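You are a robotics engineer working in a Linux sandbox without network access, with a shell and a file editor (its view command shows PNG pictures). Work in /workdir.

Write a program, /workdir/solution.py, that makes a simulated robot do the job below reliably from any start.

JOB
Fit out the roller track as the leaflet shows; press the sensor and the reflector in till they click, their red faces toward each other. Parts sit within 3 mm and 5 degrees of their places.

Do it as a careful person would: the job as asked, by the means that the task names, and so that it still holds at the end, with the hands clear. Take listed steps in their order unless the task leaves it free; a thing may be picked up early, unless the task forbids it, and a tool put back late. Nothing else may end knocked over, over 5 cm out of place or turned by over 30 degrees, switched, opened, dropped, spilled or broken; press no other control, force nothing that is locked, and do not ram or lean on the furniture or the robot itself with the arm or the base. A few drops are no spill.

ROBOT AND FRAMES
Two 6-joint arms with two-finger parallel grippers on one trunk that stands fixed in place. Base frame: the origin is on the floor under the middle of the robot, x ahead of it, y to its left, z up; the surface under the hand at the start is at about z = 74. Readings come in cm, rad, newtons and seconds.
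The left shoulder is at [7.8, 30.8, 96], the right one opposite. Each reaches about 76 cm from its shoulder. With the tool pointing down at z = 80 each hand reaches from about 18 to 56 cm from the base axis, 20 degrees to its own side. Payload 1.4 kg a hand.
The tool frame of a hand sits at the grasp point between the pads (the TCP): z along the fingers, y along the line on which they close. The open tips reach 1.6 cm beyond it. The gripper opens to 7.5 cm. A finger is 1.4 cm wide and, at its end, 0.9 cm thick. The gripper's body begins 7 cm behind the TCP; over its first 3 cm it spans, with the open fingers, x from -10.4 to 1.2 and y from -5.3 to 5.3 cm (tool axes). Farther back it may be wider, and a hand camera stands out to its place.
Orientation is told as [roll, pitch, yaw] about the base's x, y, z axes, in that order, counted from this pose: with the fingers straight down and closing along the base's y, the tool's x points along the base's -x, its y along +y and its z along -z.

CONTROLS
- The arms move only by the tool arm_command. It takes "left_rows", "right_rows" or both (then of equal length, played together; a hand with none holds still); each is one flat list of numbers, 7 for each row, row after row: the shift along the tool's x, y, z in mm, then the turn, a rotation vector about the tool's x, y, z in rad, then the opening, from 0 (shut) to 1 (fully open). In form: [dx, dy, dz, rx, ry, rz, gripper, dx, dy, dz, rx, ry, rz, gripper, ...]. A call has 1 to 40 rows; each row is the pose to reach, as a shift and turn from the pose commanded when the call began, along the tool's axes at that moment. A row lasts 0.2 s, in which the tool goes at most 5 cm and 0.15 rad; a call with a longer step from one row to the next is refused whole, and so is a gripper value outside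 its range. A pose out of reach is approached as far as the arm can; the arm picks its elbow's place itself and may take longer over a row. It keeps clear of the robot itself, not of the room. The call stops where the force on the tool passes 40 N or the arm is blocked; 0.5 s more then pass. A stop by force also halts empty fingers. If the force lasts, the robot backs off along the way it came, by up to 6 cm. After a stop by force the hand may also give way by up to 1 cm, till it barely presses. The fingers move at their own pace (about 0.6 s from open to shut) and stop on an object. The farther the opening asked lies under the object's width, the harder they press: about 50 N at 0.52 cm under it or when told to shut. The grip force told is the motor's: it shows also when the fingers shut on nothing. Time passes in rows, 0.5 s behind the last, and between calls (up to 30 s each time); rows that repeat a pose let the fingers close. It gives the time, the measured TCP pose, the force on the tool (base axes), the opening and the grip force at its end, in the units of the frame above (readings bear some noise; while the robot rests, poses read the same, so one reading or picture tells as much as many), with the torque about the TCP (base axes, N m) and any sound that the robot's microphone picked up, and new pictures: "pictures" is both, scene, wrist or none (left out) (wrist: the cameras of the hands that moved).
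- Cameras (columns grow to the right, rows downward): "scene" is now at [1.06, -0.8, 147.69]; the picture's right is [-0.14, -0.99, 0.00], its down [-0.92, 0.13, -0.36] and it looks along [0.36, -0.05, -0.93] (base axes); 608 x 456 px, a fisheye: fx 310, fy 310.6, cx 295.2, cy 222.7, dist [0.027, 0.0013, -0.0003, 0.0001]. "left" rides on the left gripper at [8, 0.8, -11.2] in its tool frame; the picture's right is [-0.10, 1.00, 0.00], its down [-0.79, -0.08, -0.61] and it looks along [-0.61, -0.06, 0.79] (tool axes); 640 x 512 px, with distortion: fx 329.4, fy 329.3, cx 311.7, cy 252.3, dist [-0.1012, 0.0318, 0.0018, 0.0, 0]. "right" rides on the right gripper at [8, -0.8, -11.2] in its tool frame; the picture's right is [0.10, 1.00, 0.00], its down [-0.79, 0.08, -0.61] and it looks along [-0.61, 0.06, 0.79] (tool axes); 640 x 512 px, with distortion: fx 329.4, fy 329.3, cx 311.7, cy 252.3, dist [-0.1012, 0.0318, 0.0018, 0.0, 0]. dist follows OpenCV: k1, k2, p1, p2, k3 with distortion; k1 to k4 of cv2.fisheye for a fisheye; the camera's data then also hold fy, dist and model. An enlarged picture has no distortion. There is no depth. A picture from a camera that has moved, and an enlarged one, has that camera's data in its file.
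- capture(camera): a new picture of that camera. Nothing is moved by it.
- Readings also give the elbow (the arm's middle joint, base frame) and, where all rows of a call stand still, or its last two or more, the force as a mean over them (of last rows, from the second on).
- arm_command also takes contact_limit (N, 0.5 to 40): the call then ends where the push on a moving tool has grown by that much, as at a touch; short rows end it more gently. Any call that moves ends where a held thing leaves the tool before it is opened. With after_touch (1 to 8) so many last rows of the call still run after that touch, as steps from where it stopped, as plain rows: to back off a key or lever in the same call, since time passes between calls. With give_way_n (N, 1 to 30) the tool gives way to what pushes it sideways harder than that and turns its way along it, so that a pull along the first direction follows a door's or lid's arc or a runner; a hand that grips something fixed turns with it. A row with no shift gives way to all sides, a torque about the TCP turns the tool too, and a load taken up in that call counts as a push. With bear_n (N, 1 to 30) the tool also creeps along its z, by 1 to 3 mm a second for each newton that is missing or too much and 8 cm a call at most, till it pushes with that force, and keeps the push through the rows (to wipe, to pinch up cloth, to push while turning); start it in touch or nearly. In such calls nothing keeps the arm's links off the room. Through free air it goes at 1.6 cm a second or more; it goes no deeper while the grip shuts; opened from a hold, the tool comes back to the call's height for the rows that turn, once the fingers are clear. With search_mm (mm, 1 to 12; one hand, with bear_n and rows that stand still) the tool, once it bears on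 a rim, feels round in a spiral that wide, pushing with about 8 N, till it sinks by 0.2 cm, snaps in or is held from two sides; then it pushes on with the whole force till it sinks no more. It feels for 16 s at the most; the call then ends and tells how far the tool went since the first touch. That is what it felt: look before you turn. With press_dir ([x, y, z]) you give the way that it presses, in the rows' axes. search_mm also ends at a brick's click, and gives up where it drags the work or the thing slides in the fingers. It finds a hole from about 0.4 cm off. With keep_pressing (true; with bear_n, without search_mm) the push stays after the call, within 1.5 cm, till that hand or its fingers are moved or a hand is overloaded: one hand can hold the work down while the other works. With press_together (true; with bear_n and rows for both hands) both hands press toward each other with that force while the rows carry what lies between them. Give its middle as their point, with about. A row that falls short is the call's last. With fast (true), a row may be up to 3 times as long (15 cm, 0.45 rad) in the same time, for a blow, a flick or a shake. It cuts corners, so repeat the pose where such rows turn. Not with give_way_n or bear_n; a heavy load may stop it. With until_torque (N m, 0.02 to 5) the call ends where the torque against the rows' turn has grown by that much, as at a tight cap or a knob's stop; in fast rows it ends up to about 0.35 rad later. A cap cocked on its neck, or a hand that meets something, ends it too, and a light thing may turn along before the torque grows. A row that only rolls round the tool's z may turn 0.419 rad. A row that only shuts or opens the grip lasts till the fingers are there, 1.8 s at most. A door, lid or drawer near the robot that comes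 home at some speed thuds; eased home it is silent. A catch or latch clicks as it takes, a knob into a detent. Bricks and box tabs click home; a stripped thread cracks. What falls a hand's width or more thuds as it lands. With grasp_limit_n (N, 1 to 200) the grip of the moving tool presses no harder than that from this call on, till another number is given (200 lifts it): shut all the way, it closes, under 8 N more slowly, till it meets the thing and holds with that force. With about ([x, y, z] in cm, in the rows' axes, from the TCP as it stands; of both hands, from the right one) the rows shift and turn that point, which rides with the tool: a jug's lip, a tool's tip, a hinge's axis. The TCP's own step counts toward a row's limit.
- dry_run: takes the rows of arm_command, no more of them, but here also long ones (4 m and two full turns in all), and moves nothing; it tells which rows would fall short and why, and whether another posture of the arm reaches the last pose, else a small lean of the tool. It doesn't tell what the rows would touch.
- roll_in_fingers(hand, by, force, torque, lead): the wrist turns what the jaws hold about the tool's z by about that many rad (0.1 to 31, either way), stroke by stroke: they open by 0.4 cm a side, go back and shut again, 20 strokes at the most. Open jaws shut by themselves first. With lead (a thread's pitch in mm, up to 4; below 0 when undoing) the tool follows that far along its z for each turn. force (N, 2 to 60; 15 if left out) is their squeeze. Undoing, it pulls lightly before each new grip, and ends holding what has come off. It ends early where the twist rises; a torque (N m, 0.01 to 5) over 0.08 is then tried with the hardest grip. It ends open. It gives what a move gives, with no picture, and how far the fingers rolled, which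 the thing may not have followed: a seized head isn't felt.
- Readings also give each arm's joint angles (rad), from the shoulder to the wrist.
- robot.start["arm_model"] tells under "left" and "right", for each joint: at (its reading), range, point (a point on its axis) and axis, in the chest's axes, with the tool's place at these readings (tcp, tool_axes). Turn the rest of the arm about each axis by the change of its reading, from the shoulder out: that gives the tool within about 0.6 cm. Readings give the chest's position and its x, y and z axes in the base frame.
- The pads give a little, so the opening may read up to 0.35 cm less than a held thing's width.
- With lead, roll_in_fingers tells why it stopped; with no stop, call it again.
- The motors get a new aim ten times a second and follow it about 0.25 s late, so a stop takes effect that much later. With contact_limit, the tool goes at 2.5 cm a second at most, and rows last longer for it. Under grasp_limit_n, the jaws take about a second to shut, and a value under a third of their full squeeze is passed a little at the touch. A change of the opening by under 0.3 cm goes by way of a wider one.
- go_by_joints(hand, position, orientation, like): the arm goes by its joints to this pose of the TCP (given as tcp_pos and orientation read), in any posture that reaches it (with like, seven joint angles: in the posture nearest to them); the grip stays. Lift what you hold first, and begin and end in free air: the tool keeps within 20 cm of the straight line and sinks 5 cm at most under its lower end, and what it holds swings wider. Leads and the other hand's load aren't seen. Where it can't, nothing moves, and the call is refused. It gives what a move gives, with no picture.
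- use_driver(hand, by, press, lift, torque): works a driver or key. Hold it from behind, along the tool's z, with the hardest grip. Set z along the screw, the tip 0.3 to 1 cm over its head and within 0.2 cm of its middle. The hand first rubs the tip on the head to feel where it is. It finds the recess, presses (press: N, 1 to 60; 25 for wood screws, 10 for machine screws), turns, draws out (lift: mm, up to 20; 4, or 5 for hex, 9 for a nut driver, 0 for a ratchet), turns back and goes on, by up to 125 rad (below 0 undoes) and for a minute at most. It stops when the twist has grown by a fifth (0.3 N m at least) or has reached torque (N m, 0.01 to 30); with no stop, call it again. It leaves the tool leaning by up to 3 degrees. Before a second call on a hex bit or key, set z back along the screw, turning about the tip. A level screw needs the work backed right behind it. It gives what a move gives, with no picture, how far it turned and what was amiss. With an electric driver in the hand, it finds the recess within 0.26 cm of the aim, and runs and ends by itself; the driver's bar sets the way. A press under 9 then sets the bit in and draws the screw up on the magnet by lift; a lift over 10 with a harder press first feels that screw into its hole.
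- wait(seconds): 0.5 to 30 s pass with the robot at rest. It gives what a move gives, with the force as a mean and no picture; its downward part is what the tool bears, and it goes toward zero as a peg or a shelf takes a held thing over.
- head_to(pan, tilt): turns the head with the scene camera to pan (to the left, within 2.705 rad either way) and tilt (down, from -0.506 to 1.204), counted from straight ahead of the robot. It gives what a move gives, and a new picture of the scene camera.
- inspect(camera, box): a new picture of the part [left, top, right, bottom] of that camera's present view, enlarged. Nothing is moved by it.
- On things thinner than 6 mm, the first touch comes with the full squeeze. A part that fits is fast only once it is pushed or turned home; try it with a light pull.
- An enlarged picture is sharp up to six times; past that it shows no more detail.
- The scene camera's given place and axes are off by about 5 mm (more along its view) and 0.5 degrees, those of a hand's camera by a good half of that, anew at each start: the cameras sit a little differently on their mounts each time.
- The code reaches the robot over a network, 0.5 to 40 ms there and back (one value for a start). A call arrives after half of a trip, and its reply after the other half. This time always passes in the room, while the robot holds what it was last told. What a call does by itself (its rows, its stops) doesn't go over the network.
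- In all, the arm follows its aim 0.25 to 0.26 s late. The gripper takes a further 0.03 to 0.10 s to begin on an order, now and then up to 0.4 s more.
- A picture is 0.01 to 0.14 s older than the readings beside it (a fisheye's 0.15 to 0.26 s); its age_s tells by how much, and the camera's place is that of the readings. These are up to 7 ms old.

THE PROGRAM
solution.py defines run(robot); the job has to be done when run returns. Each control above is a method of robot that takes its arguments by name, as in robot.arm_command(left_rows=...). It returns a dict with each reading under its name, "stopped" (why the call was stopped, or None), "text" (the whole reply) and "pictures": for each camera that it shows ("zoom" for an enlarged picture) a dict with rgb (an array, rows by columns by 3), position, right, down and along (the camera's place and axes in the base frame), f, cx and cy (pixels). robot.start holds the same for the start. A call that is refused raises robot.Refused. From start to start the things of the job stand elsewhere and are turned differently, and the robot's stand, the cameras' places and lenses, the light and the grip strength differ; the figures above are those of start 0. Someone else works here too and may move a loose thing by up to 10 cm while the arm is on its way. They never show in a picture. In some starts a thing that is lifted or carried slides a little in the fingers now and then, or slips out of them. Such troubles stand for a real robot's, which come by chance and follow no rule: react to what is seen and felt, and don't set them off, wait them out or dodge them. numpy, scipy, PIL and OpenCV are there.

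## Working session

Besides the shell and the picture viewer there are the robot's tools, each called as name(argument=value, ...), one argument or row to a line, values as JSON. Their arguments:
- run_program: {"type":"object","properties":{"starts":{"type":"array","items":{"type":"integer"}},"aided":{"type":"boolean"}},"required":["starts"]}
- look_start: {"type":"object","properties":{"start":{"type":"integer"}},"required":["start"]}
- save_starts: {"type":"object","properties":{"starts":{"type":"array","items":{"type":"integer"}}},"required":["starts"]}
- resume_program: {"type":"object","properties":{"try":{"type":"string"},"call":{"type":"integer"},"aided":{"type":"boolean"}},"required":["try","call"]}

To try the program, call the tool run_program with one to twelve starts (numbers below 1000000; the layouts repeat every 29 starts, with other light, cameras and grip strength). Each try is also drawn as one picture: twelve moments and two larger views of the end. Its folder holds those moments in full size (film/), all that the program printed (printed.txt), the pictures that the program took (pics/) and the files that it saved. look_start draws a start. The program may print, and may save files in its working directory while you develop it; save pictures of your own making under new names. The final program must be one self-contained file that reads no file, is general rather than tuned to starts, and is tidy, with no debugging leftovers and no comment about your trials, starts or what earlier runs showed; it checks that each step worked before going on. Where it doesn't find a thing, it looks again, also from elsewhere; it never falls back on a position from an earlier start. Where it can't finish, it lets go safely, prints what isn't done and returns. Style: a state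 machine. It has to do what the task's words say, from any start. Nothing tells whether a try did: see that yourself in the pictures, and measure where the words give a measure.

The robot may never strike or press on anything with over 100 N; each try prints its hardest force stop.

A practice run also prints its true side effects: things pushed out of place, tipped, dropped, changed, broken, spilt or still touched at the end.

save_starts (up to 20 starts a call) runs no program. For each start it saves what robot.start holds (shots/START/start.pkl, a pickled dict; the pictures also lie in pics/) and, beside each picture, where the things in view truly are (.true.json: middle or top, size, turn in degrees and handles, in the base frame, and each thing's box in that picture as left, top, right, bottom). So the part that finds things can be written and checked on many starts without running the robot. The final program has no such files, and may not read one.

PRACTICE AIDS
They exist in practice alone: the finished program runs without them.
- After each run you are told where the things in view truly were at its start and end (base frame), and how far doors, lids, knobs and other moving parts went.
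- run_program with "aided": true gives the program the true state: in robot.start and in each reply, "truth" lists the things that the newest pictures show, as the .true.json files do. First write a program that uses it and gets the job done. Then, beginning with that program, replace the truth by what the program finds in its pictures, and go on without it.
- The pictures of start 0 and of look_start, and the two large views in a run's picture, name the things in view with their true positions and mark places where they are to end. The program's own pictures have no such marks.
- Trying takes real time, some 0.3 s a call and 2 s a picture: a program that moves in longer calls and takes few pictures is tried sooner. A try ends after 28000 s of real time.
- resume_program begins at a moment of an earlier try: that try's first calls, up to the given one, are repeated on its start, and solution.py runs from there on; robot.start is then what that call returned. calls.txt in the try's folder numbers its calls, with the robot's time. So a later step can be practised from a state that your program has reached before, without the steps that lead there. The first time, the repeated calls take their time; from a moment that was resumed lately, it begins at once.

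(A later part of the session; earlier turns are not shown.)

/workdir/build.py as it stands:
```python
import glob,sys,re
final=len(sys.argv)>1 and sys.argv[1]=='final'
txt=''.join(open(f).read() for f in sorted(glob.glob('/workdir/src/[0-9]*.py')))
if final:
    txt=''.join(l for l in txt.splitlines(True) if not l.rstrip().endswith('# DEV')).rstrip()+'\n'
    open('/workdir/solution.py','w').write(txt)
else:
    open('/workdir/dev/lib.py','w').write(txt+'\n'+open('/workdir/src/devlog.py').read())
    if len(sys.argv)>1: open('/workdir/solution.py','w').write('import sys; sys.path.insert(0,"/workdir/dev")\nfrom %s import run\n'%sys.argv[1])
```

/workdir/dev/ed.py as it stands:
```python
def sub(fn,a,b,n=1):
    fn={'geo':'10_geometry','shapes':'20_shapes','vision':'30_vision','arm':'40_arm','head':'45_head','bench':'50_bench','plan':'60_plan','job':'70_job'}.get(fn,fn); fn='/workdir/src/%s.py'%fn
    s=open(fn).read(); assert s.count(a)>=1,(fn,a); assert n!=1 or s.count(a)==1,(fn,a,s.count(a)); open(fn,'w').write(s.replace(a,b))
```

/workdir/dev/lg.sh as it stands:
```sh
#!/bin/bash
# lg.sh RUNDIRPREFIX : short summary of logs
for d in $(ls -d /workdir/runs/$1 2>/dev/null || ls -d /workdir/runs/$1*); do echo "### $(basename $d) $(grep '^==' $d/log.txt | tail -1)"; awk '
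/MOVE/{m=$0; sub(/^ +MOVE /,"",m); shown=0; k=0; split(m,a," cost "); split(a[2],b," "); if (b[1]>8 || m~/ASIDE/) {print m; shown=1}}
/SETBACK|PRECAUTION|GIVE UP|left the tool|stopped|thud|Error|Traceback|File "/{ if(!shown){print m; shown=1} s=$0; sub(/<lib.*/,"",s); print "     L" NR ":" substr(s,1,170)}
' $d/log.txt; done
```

run_program(
  starts=[2,6,7,8,43,34],
)

```text
start 2: the program ran to its end; ended at 1252 s after 638 calls; force stops 0; side effects: none; picture: runs/029_start2/film.png
truly, at the start (base frame, cm): steel roller middle [50.9, 3.3, 75.9], turned 153.0 degrees; steel roller middle [55.7, 40.3, 75.1], turned 63.0 degrees; brake roller middle [66.7, 23.3, 75.1], turned 1.0 degrees; steel roller middle [45.4, 15.3, 75.1], turned -101.0 degrees; steel roller middle [42.4, 39.9, 75.1], turned -97.0 degrees; steel roller middle [57.9, -2.2, 75.9], turned -13.0 degrees; side guide middle [53.5, -31.1, 74.9], turned -1.0 degrees; side guide middle [55.4, -34.8, 74.9], turned -1.0 degrees; end stop middle [59.7, -44.8, 77.6], turned -90.0 degrees; light sensor middle [44.2, -53.1, 76.1], turned 59.0 degrees; reflector middle [49.5, -40.5, 76.4], turned 150.0 degrees; solenoid valve middle [23.5, -70.0, 76.3], turned -90.0 degrees; blanking block middle [33.5, -70.0, 75.7], turned -90.0 degrees; solenoid valve middle [23.5, -78.0, 76.3], turned -90.0 degrees; solenoid valve middle [33.5, -78.0, 76.3], turned -90.0 degrees; solenoid valve middle [43.5, -74.0, 76.3], turned -90.0 degrees
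truly, at the end (base frame, cm): steel roller middle [49.7, 3.0, 78.5], turned -90.0 degrees; steel roller middle [49.7, 7.0, 78.5], turned 90.0 degrees; brake roller middle [49.8, -0.9, 78.5], turned 90.0 degrees; steel roller middle [49.9, -17.0, 78.5], turned -90.0 degrees; steel roller middle [49.8, -5.0, 78.5], turned -90.0 degrees; brake roller middle [49.8, -13.0, 78.5], turned -90.0 degrees; steel roller middle [49.8, -9.0, 78.5], turned 90.0 degrees; side guide middle [44.5, -5.0, 80.4], turned 90.0 degrees; side guide middle [54.9, -5.0, 80.4], turned 90.0 degrees; end stop middle [49.6, -20.6, 79.8], turned -90.0 degrees; light sensor middle [42.0, -17.0, 81.5], turned -90.0 degrees; reflector middle [57.0, -17.0, 81.8], turned -90.0 degrees; solenoid valve middle [23.5, -70.0, 76.3], turned -90.0 degrees; solenoid valve middle [23.5, -78.0, 76.3], turned -90.0 degrees; blanking block middle [33.5, -70.0, 75.7], turned -90.0 degrees; solenoid valve middle [33.5, -78.0, 76.3], turned -90.0 degrees
The roller track is fitted out.

start 6: the program ran to its end; ended at 1036 s after 546 calls; force stops 0; side effects: none; picture: runs/029_start6/film.png
truly, at the start (base frame, cm): steel roller middle [26.6, 14.7, 75.1], turned -176.0 degrees; steel roller middle [33.0, 48.4, 75.1], turned -110.0 degrees; brake roller middle [39.6, -5.4, 75.9], turned 152.0 degrees; steel roller middle [60.2, 28.5, 75.1], turned -11.0 degrees; steel roller middle [43.1, 43.6, 75.5], turned 139.0 degrees; brake roller middle [33.8, 31.8, 75.7], turned 1.0 degrees; steel roller middle [38.5, 19.8, 75.1], turned -89.0 degrees; side guide middle [50.7, -28.6, 74.9], turned 2.0 degrees; side guide middle [41.9, -34.1, 74.9], turned 4.0 degrees; end stop middle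 [49.7, -39.8, 77.6], turned -90.0 degrees; light sensor middle [28.6, -42.5, 76.1], turned 31.0 degrees; reflector middle [31.2, -28.5, 76.4], turned 113.0 degrees; leaflet middle [62.6, -3.1, 87.3], turned -89.0 degrees
truly, at the end (base frame, cm): steel roller middle [39.8, -12.0, 78.5], turned 90.0 degrees; steel roller middle [39.6, 0.0, 78.5], turned -90.0 degrees; brake roller middle [39.8, -8.1, 78.5], turned 90.0 degrees; steel roller middle [39.8, 8.0, 78.5], turned -90.0 degrees; steel roller middle [39.7, -4.1, 78.5], turned 90.0 degrees; brake roller middle [39.7, 4.0, 78.5], turned 90.0 degrees; steel roller middle [39.8, 11.9, 78.5], turned -90.0 degrees; side guide middle [44.9, 0.0, 80.4], turned 90.0 degrees; side guide middle [34.5, 0.0, 80.4], turned 90.0 degrees; end stop middle [39.7, -15.6, 79.8], turned -90.0 degrees; light sensor middle [32.0, -12.0, 81.5], turned -91.0 degrees; reflector middle [47.0, -12.0, 81.8], turned -90.0 degrees; solenoid valve middle [13.5, -65.0, 76.3], turned -90.0 degrees; solenoid valve middle [13.5, -73.0, 76.3], turned -90.0 degrees; blanking block middle [23.5, -65.0, 75.7], turned -90.0 degrees; solenoid valve middle [23.5, -73.0, 76.3], turned -90.0 degrees
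Setback: the steel roller is not where it was seen.
The roller track is fitted out.

start 7: the program ran to its end; ended at 1238 s after 622 calls; force stops 0; side effects: none; picture: runs/029_start7/film.png
truly, at the start (base frame, cm): steel roller middle [36.3, 42.5, 75.6], turned 162.0 degrees; steel roller middle [70.2, 27.1, 75.1], turned 162.0 degrees; brake roller middle [38.3, 19.6, 75.1], turned 80.0 degrees; steel roller middle [40.5, 34.4, 75.7], turned -90.0 degrees; steel roller middle [52.6, 43.8, 75.4], turned 132.0 degrees; brake roller middle [46.9, 16.8, 75.9], turned 180.0 degrees; steel roller middle [54.1, 28.0, 75.7], turned 0.0 degrees; side guide middle [51.2, -27.7, 74.9], turned 1.0 degrees; side guide middle [50.2, -32.8, 74.9], turned 6.0 degrees; end stop middle [54.7, -39.8, 77.6], turned -90.0 degrees; light sensor middle [34.3, -13.1, 76.1], turned -134.0 degrees; pallet box middle [40.5, 55.6, 75.8], turned -90.0 degrees; leaflet middle [66.2, -3.2, 87.3], turned -90.0 degrees; pallet box middle [40.5, 60.8, 75.8], turned -90.0 degrees
truly, at the end (base frame, cm): steel roller middle [44.8, -12.0, 78.5], turned 90.0 degrees; steel roller middle [44.8, -4.0, 78.5], turned 90.0 degrees; brake roller middle [44.7, -8.0, 78.5], turned 90.0 degrees; steel roller middle [44.7, 12.0, 78.5], turned -90.0 degrees; steel roller middle [44.7, -0.1, 78.5], turned 90.0 degrees; brake roller middle [44.6, 4.0, 78.5], turned 90.0 degrees; steel roller middle [44.8, 7.9, 78.5], turned 90.0 degrees; side guide middle [49.9, 0.0, 80.4], turned 90.0 degrees; side guide middle [39.5, 0.0, 80.4], turned 90.0 degrees; end stop middle [44.6, -15.6, 79.8], turned -90.0 degrees; light sensor middle [37.0, -12.0, 81.5], turned -90.0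 degrees; reflector middle [52.0, -12.0, 81.8], turned -90.0 degrees; solenoid valve middle [18.5, -65.0, 76.3], turned -90.0 degrees; solenoid valve middle [18.5, -73.0, 76.3], turned -90.0 degrees; blanking block middle [28.5, -65.0, 75.7], turned -90.0 degrees; solenoid valve middle [28.5, -73.0, 76.3], turned -90.0 degrees
The roller track is fitted out.

start 8: the program ran to its end; ended at 1144 s after 587 calls; force stops 0; side effects: none; picture: runs/029_start8/film.png
truly, at the start (base frame, cm): steel roller middle [34.1, 11.3, 75.1], turned 2.0 degrees; steel roller middle [37.1, 41.4, 75.1], turned 88.0 degrees; brake roller middle [63.5, 22.1, 75.1], turned -134.0 degrees; steel roller middle [47.7, 37.8, 75.6], turned 9.0 degrees; steel roller middle [53.4, 25.5, 75.7], turned -17.0 degrees; brake roller middle [43.1, -6.9, 75.9], turned 171.0 degrees; steel roller middle [47.3, 14.2, 75.1], turned 107.0 degrees; side guide middle [47.0, -31.4, 74.9], turned 0.0 degrees; side guide middle [58.5, -38.8, 74.9], turned -8.0 degrees; end stop middle [54.7, -44.8, 77.6], turned -90.0 degrees; light sensor middle [38.5, -36.4, 76.1], turned -170.0 degrees; reflector middle [55.8, -16.1, 76.4], turned 101.0 degrees; blanking block middle [28.5, -70.0, 75.7], turned -90.0 degrees; solenoid valve middle [18.5, -70.0, 76.3], turned -90.0 degrees; solenoid valve middle [38.5, -74.0, 76.3], turned -90.0 degrees; solenoid valve middle [28.5, -78.0, 76.3], turned -90.0 degrees
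truly, at the end (base frame, cm): steel roller middle [44.6, 3.0, 78.5], turned 90.0 degrees; steel roller middle [44.6, 7.0, 78.5], turned 90.0 degrees; brake roller middle [44.7, -13.0, 78.5], turned -90.0 degrees; steel roller middle [44.8, -9.1, 78.5], turned -90.0 degrees; steel roller middle [44.7, -5.1, 78.5], turned -90.0 degrees; brake roller middle [44.7, -1.0, 78.5], turned -90.0 degrees; steel roller middle [44.8, -17.0, 78.5], turned 90.0 degrees; side guide middle [49.9, -5.0, 80.4], turned 90.0 degrees; side guide middle [39.5, -5.0, 80.4], turned 90.0 degrees; end stop middle [44.7, -20.6, 79.8], turned -90.0 degrees; light sensor middle [37.0, -17.0, 81.5], turned -90.0 degrees; reflector middle [52.0, -17.0, 81.8], turned -90.0 degrees; solenoid valve middle [18.5, -70.0, 76.3], turned -90.0 degrees; solenoid valve middle [18.5, -78.0, 76.3], turned -90.0 degrees; blanking block middle [28.5, -70.0, 75.7], turned -90.0 degrees; solenoid valve middle [28.5, -78.0, 76.3], turned -90.0 degrees
Setback: the end stop did not go in.
The roller track is fitted out.

start 43: the program ran to its end; ended at 1028 s after 562 calls; force stops 0; side effects: none; picture: runs/029_start43/film.png
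truly, at the start (base frame, cm): steel roller middle [47.1, 20.7, 75.1], turned 13.0 degrees; steel roller middle [23.2, 47.4, 75.1], turned 156.0 degrees; brake roller middle [46.7, 50.1, 75.1], turned -116.0 degrees; steel roller middle [36.4, 18.9, 75.9], turned 7.0 degrees; steel roller middle [38.2, 48.0, 75.6], turned 176.0 degrees; brake roller middle [57.7, 33.7, 75.1], turned 14.0 degrees; steel roller middle [36.5, 33.0, 75.7], turned 154.0 degrees; side guide middle [42.0, -22.2, 74.9], turned -1.0 degrees; side guide middle [40.2, -29.2, 74.9], turned 170.0 degrees; end stop middle [44.7, -34.8, 77.6], turned -90.0 degrees; light sensor middle [23.9, -19.3, 76.1], turned -4.0 degrees; reflector middle [56.7, -38.1, 76.4], turned -153.0 degrees; leaflet middle [59.0, 4.0, 87.3], turned -90.0 degrees; pallet box middle [30.5, 60.6, 75.8], turned -90.0 degrees
truly, at the end (base frame, cm): steel roller middle [34.8, 17.0, 78.5], turned 90.0 degrees; steel roller middle [34.8, 13.0, 78.5], turned 90.0 degrees; brake roller middle [34.6, -3.0, 78.5], turned -90.0 degrees; steel roller middle [34.6, 5.0, 78.5], turned -90.0 degrees; steel roller middle [34.7, 1.0, 78.5], turned 90.0 degrees; brake roller middle [34.8, 9.0, 78.5], turned 90.0 degrees; steel roller middle [34.8, -7.0, 78.5], turned 90.0 degrees; side guide middle [39.9, 5.0, 80.4], turned 90.0 degrees; side guide middle [29.5, 5.1, 80.4], turned -90.0 degrees; end stop middle [34.7, -10.6, 79.8], turned -90.0 degrees; light sensor middle [27.0, -7.0, 81.5], turned -90.0 degrees; reflector middle [42.0, -7.0, 81.8], turned -90.0 degrees; solenoid valve middle [8.5, -60.0, 76.3], turned -90.0 degrees; solenoid valve middle [8.5, -68.0, 76.3], turned -90.0 degrees; blanking block middle [18.5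, -60.0, 75.7], turned -90.0 degrees; solenoid valve middle [18.5, -68.0, 76.3], turned -90.0 degrees
Setback: the grip on the side guide missed.
The roller track is fitted out.

start 34: the program ran to its end; ended at 1285 s after 670 calls; force stops 0; side effects: none; picture: runs/029_start34/film.png
truly, at the start (base frame, cm): steel roller middle [36.2, 17.7, 75.8], turned 151.0 degrees; steel roller middle [26.3, 45.0, 75.1], turned 88.0 degrees; brake roller middle [51.9, 35.2, 75.4], turned -74.0 degrees; steel roller middle [30.5, 34.4, 75.7], turned -90.0 degrees; steel roller middle [48.3, 22.5, 75.7], turned 110.0 degrees; brake roller middle [35.9, 43.1, 75.6], turned 172.0 degrees; steel roller middle [33.6, 4.9, 75.9], turned 154.0 degrees; side guide middle [41.7, -27.4, 74.9], turned -4.0 degrees; side guide middle [50.5, -33.8, 74.9], turned -6.0 degrees; end stop middle [44.7, -39.8, 77.6], turned -90.0 degrees; light sensor middle [36.4, -10.7, 76.9], turned -79.0 degrees; reflector middle [34.3, -46.6, 76.4], turned -143.0 degrees; blanking block middle [18.5, -65.0, 75.7], turned -90.0 degrees; solenoid valve middle [28.5, -69.0, 76.3], turned -90.0 degrees; solenoid valve middle [8.5, -65.0, 76.3], turned -90.0 degrees; leaflet middle [56.4, -2.5, 87.3], turned -90.0 degrees
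truly, at the end (base frame, cm): steel roller middle [34.7, 12.0, 78.5], turned 90.0 degrees; steel roller middle [34.7, 0.0, 78.5], turned 90.0 degrees; brake roller middle [34.7, -8.0, 78.5], turned -90.0 degrees; steel roller middle [34.6, -4.1, 78.5], turned -90.0 degrees; steel roller middle [34.8, 8.0, 78.5], turned 90.0 degrees; brake roller middle [34.7, 4.0, 78.5], turned 90.0 degrees; steel roller middle [34.7, -12.0, 78.5], turned -90.0 degrees; side guide middle [29.5, 0.1, 80.4], turned 90.0 degrees; side guide middle [39.9, 0.0, 80.4], turned 90.0 degrees; end stop middle [34.6, -15.6, 79.8], turned -90.0 degrees; light sensor middle [27.0, -12.0, 81.5], turned -89.0 degrees; reflector middle [42.0, -12.0, 81.8], turned -90.0 degrees; solenoid valve middle [8.5, -65.0, 76.3], turned -90.0 degrees; blanking block middle [18.5, -65.0, 75.7], turned -90.0 degrees; solenoid valve middle [8.5, -73.0, 76.3], turned -90.0 degrees; solenoid valve middle [18.5, -73.0, 76.3], turned -90.0 degrees
Setback: the sensor did not go in.
Setback: the sensor did not go in.
The roller track is fitted out.
```

```bash
cd /workdir; dev/lg.sh '029_*' | cut -c1-170
```

```text
### 029_start2 == finish call 638 t 1252 real 917
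steel roller left from [1.2 9.6 1.9] to [-5.2 31.1 1.7] ASIDE cost 17.3 tilt 16/15 spin -6 pad [-1.6 0.0] depth 1.25 gap 0.50/1.30
brake roller right from [0.0 5.3 4.5] to [0.0 -6.7 4.5] cost 18.8 tilt 15/15 spin 0 pad [0.0 0.0] depth 0.80 gap 1.30/1.30
brake roller left from [17.0 29.5 1.1] to [0.0 5.3 4.5] cost 16.3 tilt 29/22 spin 19 pad [0.0 0.0] depth 1.75 gap 0.25/1.30
steel roller right from [-4.3 21.7 1.1] to [0.0 -10.7 4.5] cost 8.8 tilt 37/37 spin 6 pad [0.0 0.0] depth 1.75 gap 0.80/0.50
steel roller left from [8.2 4.1 1.9] to [-4.2 29.1 1.7] ASIDE cost 55.4 tilt 15/7 spin -13 pad [5.1 0.0] depth 1.26 gap 0.10/1.30
### 029_start34 == finish call 670 t 1285 real 981
steel roller left from [1.6 19.0 1.7] to [23.1 30.1 1.1] ASIDE cost 8.0 tilt 8/15 spin -6 pad [0.0 0.0] depth 1.10 gap 0.80/1.30
steel roller left from [-1.1 6.2 1.9] to [20.2 47.0 1.1] ASIDE cost 14.3 tilt 23/22 spin -6 pad [0.0 0.0] depth 1.75 gap 0.80/1.30
sensor right from [2.1 -9.3 3.5] to [-4.0 -38.5 1.8] ASIDE cost 1.8 tilt 30/29 spin 0 pad [0.4 0.0] depth 2.07 gap 1.30/1.30
steel roller left from [13.8 23.9 1.4] to [0.0 9.3 4.5] cost 9.9 tilt 23/22 spin -6 pad [0.0 0.0] depth 1.75 gap 1.30/0.50
sensor right from [-4.0 -38.7 3.5] to [-7.4 -10.7 6.2] cost 0.2 tilt 7/7 spin 0 pad [-0.0 0.0] depth 0.96 gap 1.30/0.80
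     L918:  # SETBACK the sensor did not go in
     L957:  # SETBACK the sensor did not go in
### 029_start43 == finish call 562 t 1028 real 756
steel roller left from [1.7 15.2 1.9] to [21.1 43.0 1.1] ASIDE cost 11.0 tilt 15/15 spin 0 pad [2.5 0.0] depth 1.10 gap 1.30/1.30
steel roller left from [-11.5 43.7 1.1] to [0.0 9.3 4.5] cost 8.2 tilt 7/7 spin 0 pad [-1.6 0.0] depth 1.40 gap 1.30/0.50
     L478:  # PRECAUTION ('new grip', 
steel roller left from [-11.5 43.7 1.1] to [0.0 9.3 4.5] cost 8.6 tilt 10/7 spin -6 pad [0.8 0.0] depth 1.25 gap 1.30/0.50
side guide right from [5.5 -32.9 0.9] to [-5.2 1.3 6.4] cost 1.6 tilt 0/0 spin 0 pad [0.0 -4.2] depth 1.20 gap 1.30/1.30
     L628:  # SETBACK the grip on the side guide missed
### 029_start6 == finish call 546 t 1035 real 795
steel roller left from [20.5 29.8 1.1] to [0.0 13.3 4.5] cost 5.9 tilt 16/15 spin 6 pad [0.0 0.0] depth 1.40 gap 1.30/1.30
     L297:  # PRECAUTION ('seek', 
     L302:  # SETBACK the steel roller is not where it was seen
steel roller left from [-6.8 49.6 1.3] to [0.0 1.3 4.5] cost 10.6 tilt 22/22 spin 0 pad [2.5 0.0] depth 1.25 gap 0.25/0.50
     L378:  # PRECAUTION ('new grip', 
steel roller left from [-6.8 49.7 1.3] to [0.0 1.3 4.5] cost 10.8 tilt 14/0 spin 13 pad [0.0 0.0] depth 1.55 gap 1.30/0.50
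steel roller left from [25.9 36.0 1.1] to [0.0 9.3 4.5] cost 11.9 tilt 26/22 spin -13 pad [0.0 0.0] depth 1.75 gap 0.80/0.50
sensor right from [-11.3 -41.0 2.6] to [-7.4 -10.7 6.2] cost 5.7 tilt 15/15 spin 0 pad [0.0 0.9] depth 2.10 gap 1.30/1.30
     L783:  # PRECAUTION look at the reflector
### 029_start7 == finish call 622 t 1237 real 941
steel roller right from [0.0 -2.7 4.5] to [0.0 -10.7 4.5] cost 42.7 tilt 7/7 spin 0 pad [0.0 0.0] depth 0.95 gap 0.50/0.50
steel roller left from [25.5 28.5 1.0] to [24.1 29.5 1.0] SWING -35 cost 31.7 tilt 37/37 spin -7 pad [3.3 0.0] depth 1.75 gap 1.30/0.00
steel roller left from [24.2 28.7 1.1] to [22.8 29.8 1.1] SWING -35 cost 24.8 tilt 44/44 spin 0 pad [2.5 0.0] depth 1.40 gap 2.50/0.00
sensor right from [-10.2 -12.0 2.6] to [-4.0 -38.5 1.8] ASIDE cost 7.1 tilt 30/29 spin 0 pad [-0.3 0.0] depth 1.91 gap 0.25/1.30
     L817:  # PRECAUTION ('seek', 
sensor left from [-10.2 -12.1 2.1] to [-7.4 -10.7 6.2] cost 13.9 tilt 13/15 spin 1 pad [0.0 -0.9] depth 2.40 gap 1.30/1.30
### 029_start8 == finish call 587 t 1144 real 875
brake roller left from [-1.6 -0.6 1.9] to [0.0 5.3 4.5] cost 12.0 tilt 30/29 spin -6 pad [-0.8 0.0] depth 1.40 gap 0.25/1.30
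steel roller right from [2.6 20.4 1.1] to [0.0 -10.7 4.5] cost 15.0 tilt 37/37 spin -6 pad [0.0 0.0] depth 1.75 gap 0.25/0.50
     L421:  # PRECAUTION ('new grip', 
steel roller right from [2.6 20.5 1.1] to [0.0 -10.7 4.5] cost 16.2 tilt 45/45 spin 0 pad [1.6 0.0] depth 1.55 gap 0.25/0.50
end stop right from [10.1 -38.6 4.9] to [0.0 -14.3 5.8] cost 0.5 tilt 15/15 spin 0 pad [0.1 0.0] depth 0.21 gap 1.30/1.30
     L677:  # SETBACK the end stop did not go in
reflector right from [11.0 -9.8 2.9] to [1.3 -38.5 1.8] ASIDE cost 2.0 tilt 22/22 spin 0 pad [-0.2 0.0] depth 1.77 gap 1.30/1.30
     L854:  # PRECAUTION look at the reflector
```

View /workdir/runs/029_start2/film.png

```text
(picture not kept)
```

```bash
cd /workdir; grep -n "MOVE\|survey" runs/029_start7/log.txt | cut -c1-150 | sed -n 1,40p; echo; sed -n 612,645p runs/029_start43/log.txt | cut -c1-190
```

```text
7:== survey call 5 t 9 real 14
8:  f003 survey bra [-6.4 20.9 1.1] m0.79; ste [-4.2 35.7 1.7] m0.78; sid [5.4 -31.6 1.0] m0.77; ste [9.3 29.3 1.7] m0.76; bra [2.2 18.1 1.9] m0.75; s
31:  MOVE brake roller left from [2.2 18.1 1.9] to [0.0 5.3 4.5] cost 1.7 tilt 0/0 spin 0 pad [0.0 0.0] depth 0.95 gap 1.30/1.30
97:  MOVE brake roller left from [-6.5 21.0 1.0] to [0.0 -6.7 4.5] cost 7.8 tilt 22/22 spin 0 pad [-0.8 0.0] depth 1.75 gap 0.80/1.30
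160:  MOVE steel roller left from [-8.4 43.8 1.6] to [0.0 -2.7 4.5] cost 4.2 tilt 6/15 spin 0 pad [0.0 0.0] depth 1.10 gap 1.30/0.50
226:  MOVE steel roller left from [-4.2 35.7 1.6] to [0.0 13.3 4.5] cost 3.6 tilt 7/7 spin 0 pad [0.0 0.0] depth 1.10 gap 1.30/1.30
291:  MOVE steel roller left from [7.7 45.1 1.7] to [0.0 1.3 4.5] cost 4.1 tilt 9/15 spin 0 pad [0.0 0.0] depth 1.10 gap 1.30/0.50
356:  MOVE steel roller left from [9.3 29.3 1.7] to [0.0 9.3 4.5] cost 5.0 tilt 15/15 spin 0 pad [0.8 0.0] depth 1.10 gap 1.30/0.50
420:  MOVE steel roller right from [0.0 -2.7 4.5] to [0.0 -10.7 4.5] cost 42.7 tilt 7/7 spin 0 pad [0.0 0.0] depth 0.95 gap 0.50/0.50
484:  MOVE steel roller left from [25.5 28.5 1.0] to [24.1 29.5 1.0] SWING -35 cost 31.7 tilt 37/37 spin -7 pad [3.3 0.0] depth 1.75 gap 1.30/0.00
505:== survey call 320 t 625 real 494
508:  f113 survey sid [5.4 -31.6 1.0] m0.76; sid [6.4 -26.4 1.0] m0.69; end [10.0 -38.5 5.0] m0.69; ste [24.2 28.7 1.1] m0.63; sen [-10.2 -12.0 2.6] m
512:  MOVE steel roller left from [24.2 28.7 1.1] to [22.8 29.8 1.1] SWING -35 cost 24.8 tilt 44/44 spin 0 pad [2.5 0.0] depth 1.40 gap 2.50/0.00
533:== survey call 346 t 695 real 573
536:  f118 survey sid [5.4 -31.6 1.0] m0.76; sid [6.4 -26.4 1.0] m0.69; end [10.0 -38.5 5.0] m0.69; ste [22.8 29.5 1.1] m0.67; sen [-10.2 -12.0 2.6] m
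540:  MOVE steel roller left from [22.8 29.5 1.1] to [0.0 -2.7 4.5] cost 7.1 tilt 30/29 spin -6 pad [-0.0 0.0] depth 1.55 gap 1.30/0.50
604:  MOVE side guide right from [5.4 -31.6 1.0] to [-5.2 1.3 6.4] cost 2.4 tilt 0/0 spin 0 pad [0.0 -3.2] depth 1.20 gap 1.30/1.30
671:  MOVE side guide right from [6.5 -26.4 0.9] to [5.2 1.3 6.4] cost 2.7 tilt 15/15 spin 0 pad [0.0 -4.2] depth 1.35 gap 1.30/1.30
739:  MOVE end stop right from [10.1 -38.6 4.9] to [0.0 -14.3 5.8] cost 0.3 tilt 14/15 spin 0 pad [0.1 0.0] depth 0.21 gap 1.30/1.30
809:  MOVE sensor right from [-10.2 -12.0 2.6] to [-4.0 -38.5 1.8] ASIDE cost 7.1 tilt 30/29 spin 0 pad [-0.3 0.0] depth 1.91 gap 0.25/1.30
822:  MOVE sensor left from [-10.2 -12.1 2.1] to [-7.4 -10.7 6.2] cost 13.9 tilt 13/15 spin 1 pad [0.0 -0.9] depth 2.40 gap 1.30/1.30
879:  MOVE reflector right from [-11.8 -40.2 2.9] to [7.4 -10.7 6.2] cost 0.9 tilt 15/15 spin 0 pad [0.2 0.0] depth 0.90 gap 1.30/1.30

  f133 locate e0.72 p1.00 s0.23 at[-0.11 -0.26 -0.24][-0.2 0.3 -0.1] sd[0.020 0.009 0.042]
  f134 part side guide e0.83 p0.90 s0.91 at[5.43 -32.90 0.89][-0.2 -0.1 79.8] sd[0.036 0.011 0.049]
  f135 part end stop e0.67 p0.99 s0.30 at[10.22 -38.62 3.59][-0.1 -0.3 -0.5] sd[0.046 0.184 0.058]
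== grasp call 384 t 740 real 576
  c385 r n6  at[1.53 -32.19 5.45] lag[-0.18 -0.09 -0.31] w4.21 F[-0 -0 1] 
  f136 locate e0.74 p1.00 s0.19 at[0.02 -0.00 -0.07][-0.1 -0.2 -0.1] sd[0.025 0.009 0.038]
  f137 part side guide e0.81 p0.95 s0.79 at[5.44 -32.91 0.89][-0.0 -0.3 79.8] sd[0.035 0.008 0.049]
  c387 r n6  at[1.28 -32.23 4.70] lag[-0.06 -0.04 -0.16] w4.21 F[-4 0 1] 
  c388 r n6  at[1.16 -32.21 4.15] lag[0.07 -0.02 -0.21] w4.21 F[-1 0 1] 
  c389 r n6  at[1.49 -32.16 3.45] lag[-0.18 -0.04 -0.11] w4.21 F[-1 0 1] 
  c390 r n2  at[1.40 -32.27 3.37] lag[-0.20 0.07 -0.20] w4.21 F[2 1 2] 
  c391 r n6  at[1.38 -32.18 3.32] lag[-0.24 0.04 -0.45] w4.18 F[1 0 4] 
  c392 r n6  at[1.45 -32.32 3.24] lag[-0.36 0.19 -0.67] w4.18 F[-0 -0 8] 
  c393 r n6  at[1.42 -32.18 3.23] lag[-0.42 0.15 -0.96] w4.18 F[-2 0 6] 
  # at grip [-0.12 0.02 -1.15][0.4 0.3 -0.1]
  c394 r n8  at[0.74 -32.15 6.53] lag[0.27 0.12 0.24] w4.19 F[-3 -2 -0] 
  # SETBACK the grip on the side guide missed
== choose call 394 t 759 real 584
  MOVE side guide right from [5.4 -32.9 1.0] to [-5.2 1.3 6.4] cost 2.1 tilt 7/7 spin 0 pad [0.0 -5.4] depth 1.20 gap 1.30/1.30
== approach call 394 t 759 real 584
  c395 r n3  at[0.72 -31.55 7.88] lag[0.19 0.20 0.33] w4.19 F[-1 -1 -0] 
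  c396 r n4  at[-0.16 -31.90 9.05] lag[0.07 -0.02 0.08] w4.19 F[8 1 -1] 
  f138 locate e0.72 p1.00 s0.25 at[0.04 -0.10 -0.11][-0.1 -0.1 -0.0] sd[0.021 0.008 0.034]
  f139 part side guide e0.85 p0.90 s0.91 at[5.50 -32.92 0.89][0.1 -0.1 79.8] sd[0.038 0.008 0.052]
  f140 part end stop e0.59 p0.92 s0.20 at[10.27 -38.57 3.61][0.0 0.0 0.8] sd[0.058 0.195 0.059]
== grasp call 397 t 762 real 588
  c398 r n6  at[0.23 -31.81 5.33] lag[-0.13 -0.15 -0.17] w4.19 F[-1 0 2] 
  f141 locate e0.73 p1.00 s0.21 at[-0.19 0.06 -0.05][-0.1 0.1 0.2] sd[0.026 0.009 0.035]
  f142 part side guide e0.85 p0.89 s0.91 at[5.49 -32.92 0.89][0.0 -0.0 79.7] sd[0.038 0.007 0.049]
  c400 r n6  at[0.14 -31.99 4.75] lag[-0.13 -0.06 -0.18] w4.19 F[1 -0 1] 
  c401 r n6  at[0.06 -31.97 4.25] lag[-0.13 -0.05 -0.28] w4.19 F[-0 -0 2] 
  c402 r n6  at[-0.16 -32.01 3.50] lag[0.07 0.02 -0.14] w4.19 F[-1 0 1] 
  c403 r n3  at[-0.13 -32.04 3.21] lag[0.15 0.10 -0.07] w4.19 F[-6 -0 2] 
  c404 r n6  at[0.11 -31.97 2.99] lag[-0.00 0.09 -0.15] w4.19 F[-2 -1 1] 
```

```bash
cd /workdir; sed -n 868,1005p runs/029_start34/log.txt | grep -v "^ *call\|  c[0-9]" | cut -c1-170 | head -90
```

```text
  # at grip [-0.11 -0.06 0.11][0.1 0.2 -0.2]
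== carry call 552 t 1075 real 845
== align call 556 t 1085 real 850
  f191 locate e0.70 p1.00 s0.30 at[-0.29 -0.01 -0.01][0.0 0.4 0.1] sd[0.010 0.009 0.017]
  f192 held sensor e0.69 p0.91 s0.71 at[-7.16 -10.57 9.62][0.3 -0.9 -0.2] sd[0.043 0.027 0.081]
  # align [-0.20 -0.12 -1.47][-0.3 0.9 0.2]
  f193 locate e0.69 p1.00 s0.25 at[-0.10 0.04 0.07][0.1 0.1 0.0] sd[0.011 0.010 0.019]
  f194 held sensor e0.68 p0.91 s0.92 at[-7.50 -10.76 7.97][-0.5 0.1 0.4] sd[0.035 0.022 0.069]
  # align [0.10 0.04 -0.62][0.5 -0.1 -0.4]
  # at entry [-0.06 -0.03 0.01][-0.2 0.1 0.0]
== insert call 566 t 1100 real 861
  # inserted [0.04 -0.15 -0.74][-0.1 -0.0 -0.2]
  # inserted [-0.00 -0.03 -0.76][-0.2 -0.1 0.2]
  # inserted [0.07 0.07 -0.74][0.0 -0.2 0.2]
  f195 locate e0.73 p1.00 s0.19 at[0.20 -0.01 -0.13][-0.2 -0.4 -0.1] sd[0.013 0.011 0.030]
  f196 held sensor e0.65 p0.92 s0.94 at[-7.62 -10.79 7.10][0.2 0.6 -0.0] sd[0.037 0.022 0.070]
  # seen [0.22 0.09 -0.90][-0.2 -0.6 0.0]
== back_out call 579 t 1133 real 879
  # SETBACK the sensor did not go in
== align call 580 t 1136 real 881
  f197 locate e0.67 p1.00 s0.27 at[-0.14 -0.06 0.09][0.1 0.1 0.1] sd[0.010 0.010 0.018]
  f198 held sensor e0.74 p0.91 s0.71 at[-7.63 -10.66 8.64][-0.0 0.9 -0.1] sd[0.037 0.027 0.077]
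  # align [0.20 -0.04 -0.49][0.0 -0.9 0.1]
  f199 locate e0.69 p1.00 s0.24 at[-0.01 0.04 -0.06][0.0 0.1 -0.0] sd[0.011 0.010 0.019]
  f200 held sensor e0.68 p0.91 s0.94 at[-7.37 -10.71 8.32][-0.2 -0.4 0.3] sd[0.036 0.022 0.070]
  # align [-0.02 -0.00 -0.97][0.2 0.4 -0.3]
  # at entry [0.00 -0.05 0.02][-0.1 -0.0 0.0]
== insert call 592 t 1155 real 894
  # inserted [0.03 -0.11 -0.87][-0.0 0.1 -0.1]
  # inserted [0.01 -0.06 -0.88][-0.3 0.1 -0.2]
  # inserted [0.09 0.03 -0.86][-0.1 -0.1 0.1]
  f201 locate e0.72 p1.00 s0.20 at[0.14 0.03 0.02][0.1 -0.2 0.1] sd[0.012 0.011 0.027]
  f202 held sensor e0.64 p0.93 s0.94 at[-7.62 -10.73 7.11][0.1 0.4 -0.1] sd[0.038 0.022 0.070]
  # seen [0.22 0.03 -0.91][-0.1 -0.4 0.1]
== back_out call 604 t 1186 real 912
  # SETBACK the sensor did not go in
== align call 605 t 1189 real 914
  f203 locate e0.67 p1.00 s0.27 at[-0.10 -0.07 0.09][-0.2 0.2 -0.1] sd[0.011 0.010 0.019]
  f204 held sensor e0.73 p0.91 s0.94 at[-7.66 -10.65 8.79][0.7 -0.1 0.8] sd[0.038 0.029 0.077]
  # align [0.11 -0.03 -0.64][-0.7 0.1 -0.8]
  f205 locate e0.70 p1.00 s0.23 at[0.05 -0.04 -0.04][0.1 -0.0 -0.1] sd[0.011 0.010 0.023]
  f206 held sensor e0.74 p0.93 s0.72 at[-7.51 -10.74 7.87][-1.1 0.6 -0.7] sd[0.038 0.024 0.078]
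  # align [-0.06 0.01 -0.52][1.1 -0.6 0.7]
  # at entry [0.00 -0.02 -0.03][0.5 -0.1 0.4]
== insert call 614 t 1202 real 924
  # inserted [-0.20 0.01 0.07][0.1 0.4 -0.2]
  # inserted [-0.20 0.01 0.07][0.1 0.4 -0.2]
  # inserted [-0.20 0.01 0.07][0.1 0.4 -0.2]
== release call 619 t 1210 real 928
== check call 622 t 1216 real 931
  f207 locate e0.70 p1.00 s0.31 at[-0.01 -0.02 -0.03][-0.0 0.3 -0.1] sd[0.009 0.010 0.018]
  f208 part sensor e0.74 p0.90 s1.00 at[-7.38 -10.73 6.20][-0.3 -0.1 -0.0] sd[0.032 0.014 0.067]
  # placed [-0.02 0.03 -0.00][0.3 0.1 0.0]
== choose call 623 t 1216 real 933
  MOVE reflector right from [-0.4 -45.5 2.9] to [7.4 -10.7 6.2] cost 0.1 tilt 7/7 spin 0 pad [0.1 0.0] depth 0.88 gap 1.30/1.30
== approach call 623 t 1216 real 933
  f209 locate e0.75 p1.00 s0.14 at[0.15 -0.14 -0.35][-0.4 -0.2 -0.1] sd[0.039 0.009 0.212]
  f210 part reflector e0.80 p0.86 s1.00 at[-0.38 -45.45 0.98][-0.1 0.1 -53.0] sd[0.024 0.024 0.052]
== grasp call 626 t 1222 real 940
  f211 locate e0.72 p1.00 s0.14 at[-0.02 0.06 -0.14][-0.2 -0.0 0.0] sd[0.033 0.007 0.193]
  f212 part reflector e0.86 p0.87 s1.00 at[-0.39 -45.45 0.99][0.0 0.1 -53.0] sd[0.023 0.022 0.044]
```

```bash
cd /workdir; export OMP_NUM_THREADS=1; cat > dev/e1.py <<'E'
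from ed import sub
sub('bench','''((-4.7, -2.95), (-7.87, 0.85), 2.2), ((-7.0, -4.7), (-10.4, 0.85), 2.2)]''','''((-4.7, -2.95), (-7.87, 0.85), 2.55), ((-7.0, -4.7), (-10.4, 0.85), 2.55)]''')
E
cd dev && python e1.py && cd .. && python build.py && (python dev/plan_test.py 0 1 2 3 4 5 6 7 > /tmp/pa2.txt 2>&1 & python dev/plan_test.py 8 9 10 11 12 13 14 > /tmp/pb2.txt 2>&1; wait); grep -n "NO \|FAIL\|Error" /tmp/pa2.txt /tmp/pb2.txt; diff /tmp/pa.txt /tmp/pa2.txt | grep -v "s$" | grep "^[<>]" | cut -c1-150; diff /tmp/pb.txt /tmp/pb2.txt | grep -v "s$" | grep "^[<>]"| cut -c1-150; python build.py go
```

```text
/tmp/pa2.txt:16:  FAIL steel roller [8.18 4.08 1.93]
<  steel roller left from [1.1 9.6 2.0] to [-5.2 31.1 1.7] ASIDE cost 16.6 tilt 15/15 spin -6 pad [-1.6 0.0] depth 1.75 gap 0.80/1.30
>  steel roller left from [1.1 9.6 2.0] to [-5.2 31.1 1.7] ASIDE cost 17.5 tilt 11/7 spin 6 pad [0.0 0.0] depth 1.25 gap 0.25/1.30
<  steel roller left from [8.2 4.1 1.9] to [-4.2 29.1 1.7] ASIDE cost 64.9 tilt 15/7 spin -13 pad [5.1 0.0] depth 1.26 gap 0.10/1.30
<  steel roller right from [0.0 -2.7 4.5] to [0.0 -10.7 4.5] cost 14.8 tilt 7/7 spin 0 pad [0.0 0.0] depth 0.95 gap 0.50/0.50
<  steel roller left from [-4.2 29.1 1.7] to [0.0 -2.7 4.5] cost 6.8 tilt 30/29 spin 0 pad [-1.6 0.0] depth 1.40 gap 1.30/0.50
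<  steel roller left from [0.2 4.1 2.0] to [16.3 47.0 1.1] ASIDE cost 11.4 tilt 30/29 spin 0 pad [0.8 0.0] depth 1.55 gap 0.80/1.30
>   FAIL steel roller [8.18 4.08 1.93]
>  steel roller left from [0.2 4.1 2.0] to [16.3 47.0 1.1] ASIDE cost 11.9 tilt 23/22 spin 0 pad [0.0 0.0] depth 1.25 gap 0.80/1.30
>  brake roller right from [-0.1 -4.1 2.0] to [0.0 -6.7 4.5] cost 6.8 tilt 21/22 spin 0 pad [0.0 0.0] depth 1.40 gap 0.50/1.30
<  steel roller left from [-1.3 21.1 1.2] to [0.0 1.3 4.5] cost 7.1 tilt 9/7 spin 6 pad [0.0 0.0] depth 1.10 gap 0.50/0.50
>  steel roller left from [-1.3 21.1 1.2] to [0.0 1.3 4.5] cost 7.3 tilt 6/7 spin 0 pad [0.0 0.0] depth 1.55 gap 1.30/0.50
<  brake roller left from [10.5 4.3 1.1] to [8.5 36.1 1.7] ASIDE cost 22.1 tilt 15/15 spin 0 pad [0.8 0.0] depth 1.75 gap 1.30/1.30
>  brake roller left from [10.5 4.3 1.1] to [0.0 -6.7 4.5] cost 22.4 tilt 30/29 spin 0 pad [-1.6 0.0] depth 1.75 gap 0.12/1.30
<  steel roller left from [21.7 24.8 1.1] to [0.0 -10.7 4.5] cost 19.4 tilt 32/29 spin -13 pad [-1.6 0.0] depth 1.55 gap 0.25/0.50
>  steel roller left from [21.7 24.8 1.1] to [21.4 25.8 1.1] SWING -20 cost 25.0 tilt 37/37 spin -7 pad [2.5 0.0] depth 1.55 gap 1.30/0.00
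>  steel roller left from [21.4 25.8 1.1] to [0.0 -10.7 4.5] cost 9.0 tilt 37/37 spin -6 pad [0.0 0.0] depth 1.75 gap 1.30/0.50
```

```bash
cd /workdir; export OMP_NUM_THREADS=1; cat > dev/e1.py <<'E'
from ed import sub
sub('bench','''((-4.7, -2.95), (-7.87, 0.85), 2.55), ((-7.0, -4.7), (-10.4, 0.85), 2.55)]''','''((-4.7, -2.95), (-7.87, 0.85), 2.2), ((-7.0, -4.7), (-10.4, 0.85), 2.2)]''')
sub('plan','''(0.8, 0.2, 0.17, 0.3), (1.3, 0.2, 0.17, 0.0))''','''(0.8, 0.3, 0.17, 0.3), (1.3, 0.5, 0.17, 0.0))''')
E
cd dev && python e1.py && cd .. && python build.py && (python dev/plan_test.py 0 1 2 3 4 5 6 7 > /tmp/pa2.txt 2>&1 & python dev/plan_test.py 8 9 10 11 12 13 14 > /tmp/pb2.txt 2>&1; wait); grep -n "NO \|FAIL\|Error" /tmp/pa2.txt /tmp/pb2.txt; diff /tmp/pa.txt /tmp/pa2.txt | grep -v "s$" | grep "^[<>]" | cut -c1-150 | head -24; diff /tmp/pb.txt /tmp/pb2.txt | grep -v "s$" | grep "^[<>]"| cut -c1-150 | head -20; python build.py go
```

```text
<  steel roller left from [-4.2 36.1 1.7] to [0.0 -2.7 4.5] cost 7.1 tilt 30/29 spin 0 pad [0.8 0.0] depth 1.40 gap 1.30/0.50
<  steel roller right from [0.0 1.3 4.5] to [0.0 -10.7 4.5] cost 13.9 tilt 7/7 spin 0 pad [0.0 0.0] depth 0.95 gap 0.50/0.50
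>  steel roller right from [0.0 -2.7 4.5] to [0.0 -10.7 4.5] cost 15.0 tilt 7/7 spin 0 pad [0.0 0.0] depth 0.95 gap 0.50/0.50
>  steel roller left from [17.4 26.0 1.5] to [0.0 -2.7 4.5] cost 7.1 tilt 25/29 spin -6 pad [0.0 0.0] depth 1.40 gap 1.30/0.50
<  steel roller left from [-4.4 21.6 1.2] to [0.0 -2.7 4.5] cost 8.6 tilt 36/37 spin 6 pad [0.0 0.0] depth 1.75 gap 1.30/0.50
>  steel roller left from [-4.4 21.6 1.2] to [0.0 -2.7 4.5] cost 8.9 tilt 36/37 spin 6 pad [0.0 0.0] depth 1.75 gap 0.80/0.50
<  steel roller left from [0.2 4.1 2.0] to [16.3 47.0 1.1] ASIDE cost 11.4 tilt 30/29 spin 0 pad [0.8 0.0] depth 1.55 gap 0.80/1.30
>  steel roller left from [0.2 4.1 2.0] to [16.3 47.0 1.1] ASIDE cost 11.9 tilt 23/22 spin 0 pad [0.0 0.0] depth 1.75 gap 0.80/1.30
<  steel roller left from [-6.0 17.7 2.1] to [-7.1 47.0 1.1] ASIDE cost 12.8 tilt 7/0 spin -6 pad [3.3 0.0] depth 0.95 gap 0.80/1.30
>  steel roller left from [-6.0 17.7 2.1] to [-7.1 47.0 1.1] ASIDE cost 13.2 tilt 7/0 spin -6 pad [3.3 0.0] depth 0.95 gap 0.80/0.80
<  steel roller left from [-1.1 6.2 2.0] to [20.2 47.0 1.1] ASIDE cost 13.1 tilt 24/22 spin 0 pad [-1.6 0.0] depth 1.75 gap 0.80/1.30
>  steel roller left from [-1.1 6.2 2.0] to [20.2 47.0 1.1] ASIDE cost 14.3 tilt 24/22 spin 0 pad [-1.6 0.0] depth 1.75 gap 0.50/1.30
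<  steel roller left from [2.5 20.5 1.2] to [0.0 -2.7 4.5] cost 8.1 tilt 29/29 spin -6 pad [-0.0 0.0] depth 1.55 gap 0.80/0.50
>  steel roller left from [2.5 20.5 1.2] to [0.0 -2.7 4.5] cost 8.5 tilt 29/29 spin -6 pad [0.0 0.0] depth 1.75 gap 0.80/0.50
<  brake roller left from [10.5 4.3 1.1] to [8.5 36.1 1.7] ASIDE cost 22.1 tilt 15/15 spin 0 pad [0.8 0.0] depth 1.75 gap 1.30/1.30
<  steel roller left from [1.2 21.1 1.2] to [0.0 1.3 4.5] cost 7.4 tilt 15/15 spin 6 pad [-0.8 0.0] depth 1.40 gap 0.80/0.50
>  brake roller left from [10.5 4.3 1.1] to [0.0 -6.7 4.5] cost 22.4 tilt 30/29 spin 0 pad [-1.6 0.0] depth 1.75 gap 0.12/1.30
>  steel roller left from [1.2 21.1 1.2] to [0.0 1.3 4.5] cost 7.6 tilt 6/7 spin 0 pad [-0.8 0.0] depth 1.40 gap 0.80/0.50
<  steel roller left from [-0.0 11.9 2.1] to [4.6 47.0 1.1] ASIDE cost 13.3 tilt 20/22 spin 0 pad [0.0 0.0] depth 1.40 gap 0.50/1.30
>  steel roller left from [-0.0 11.9 2.1] to [4.6 47.0 1.1] ASIDE cost 13.7 tilt 20/22 spin 0 pad [0.0 0.0] depth 1.40 gap 0.50/0.80
```

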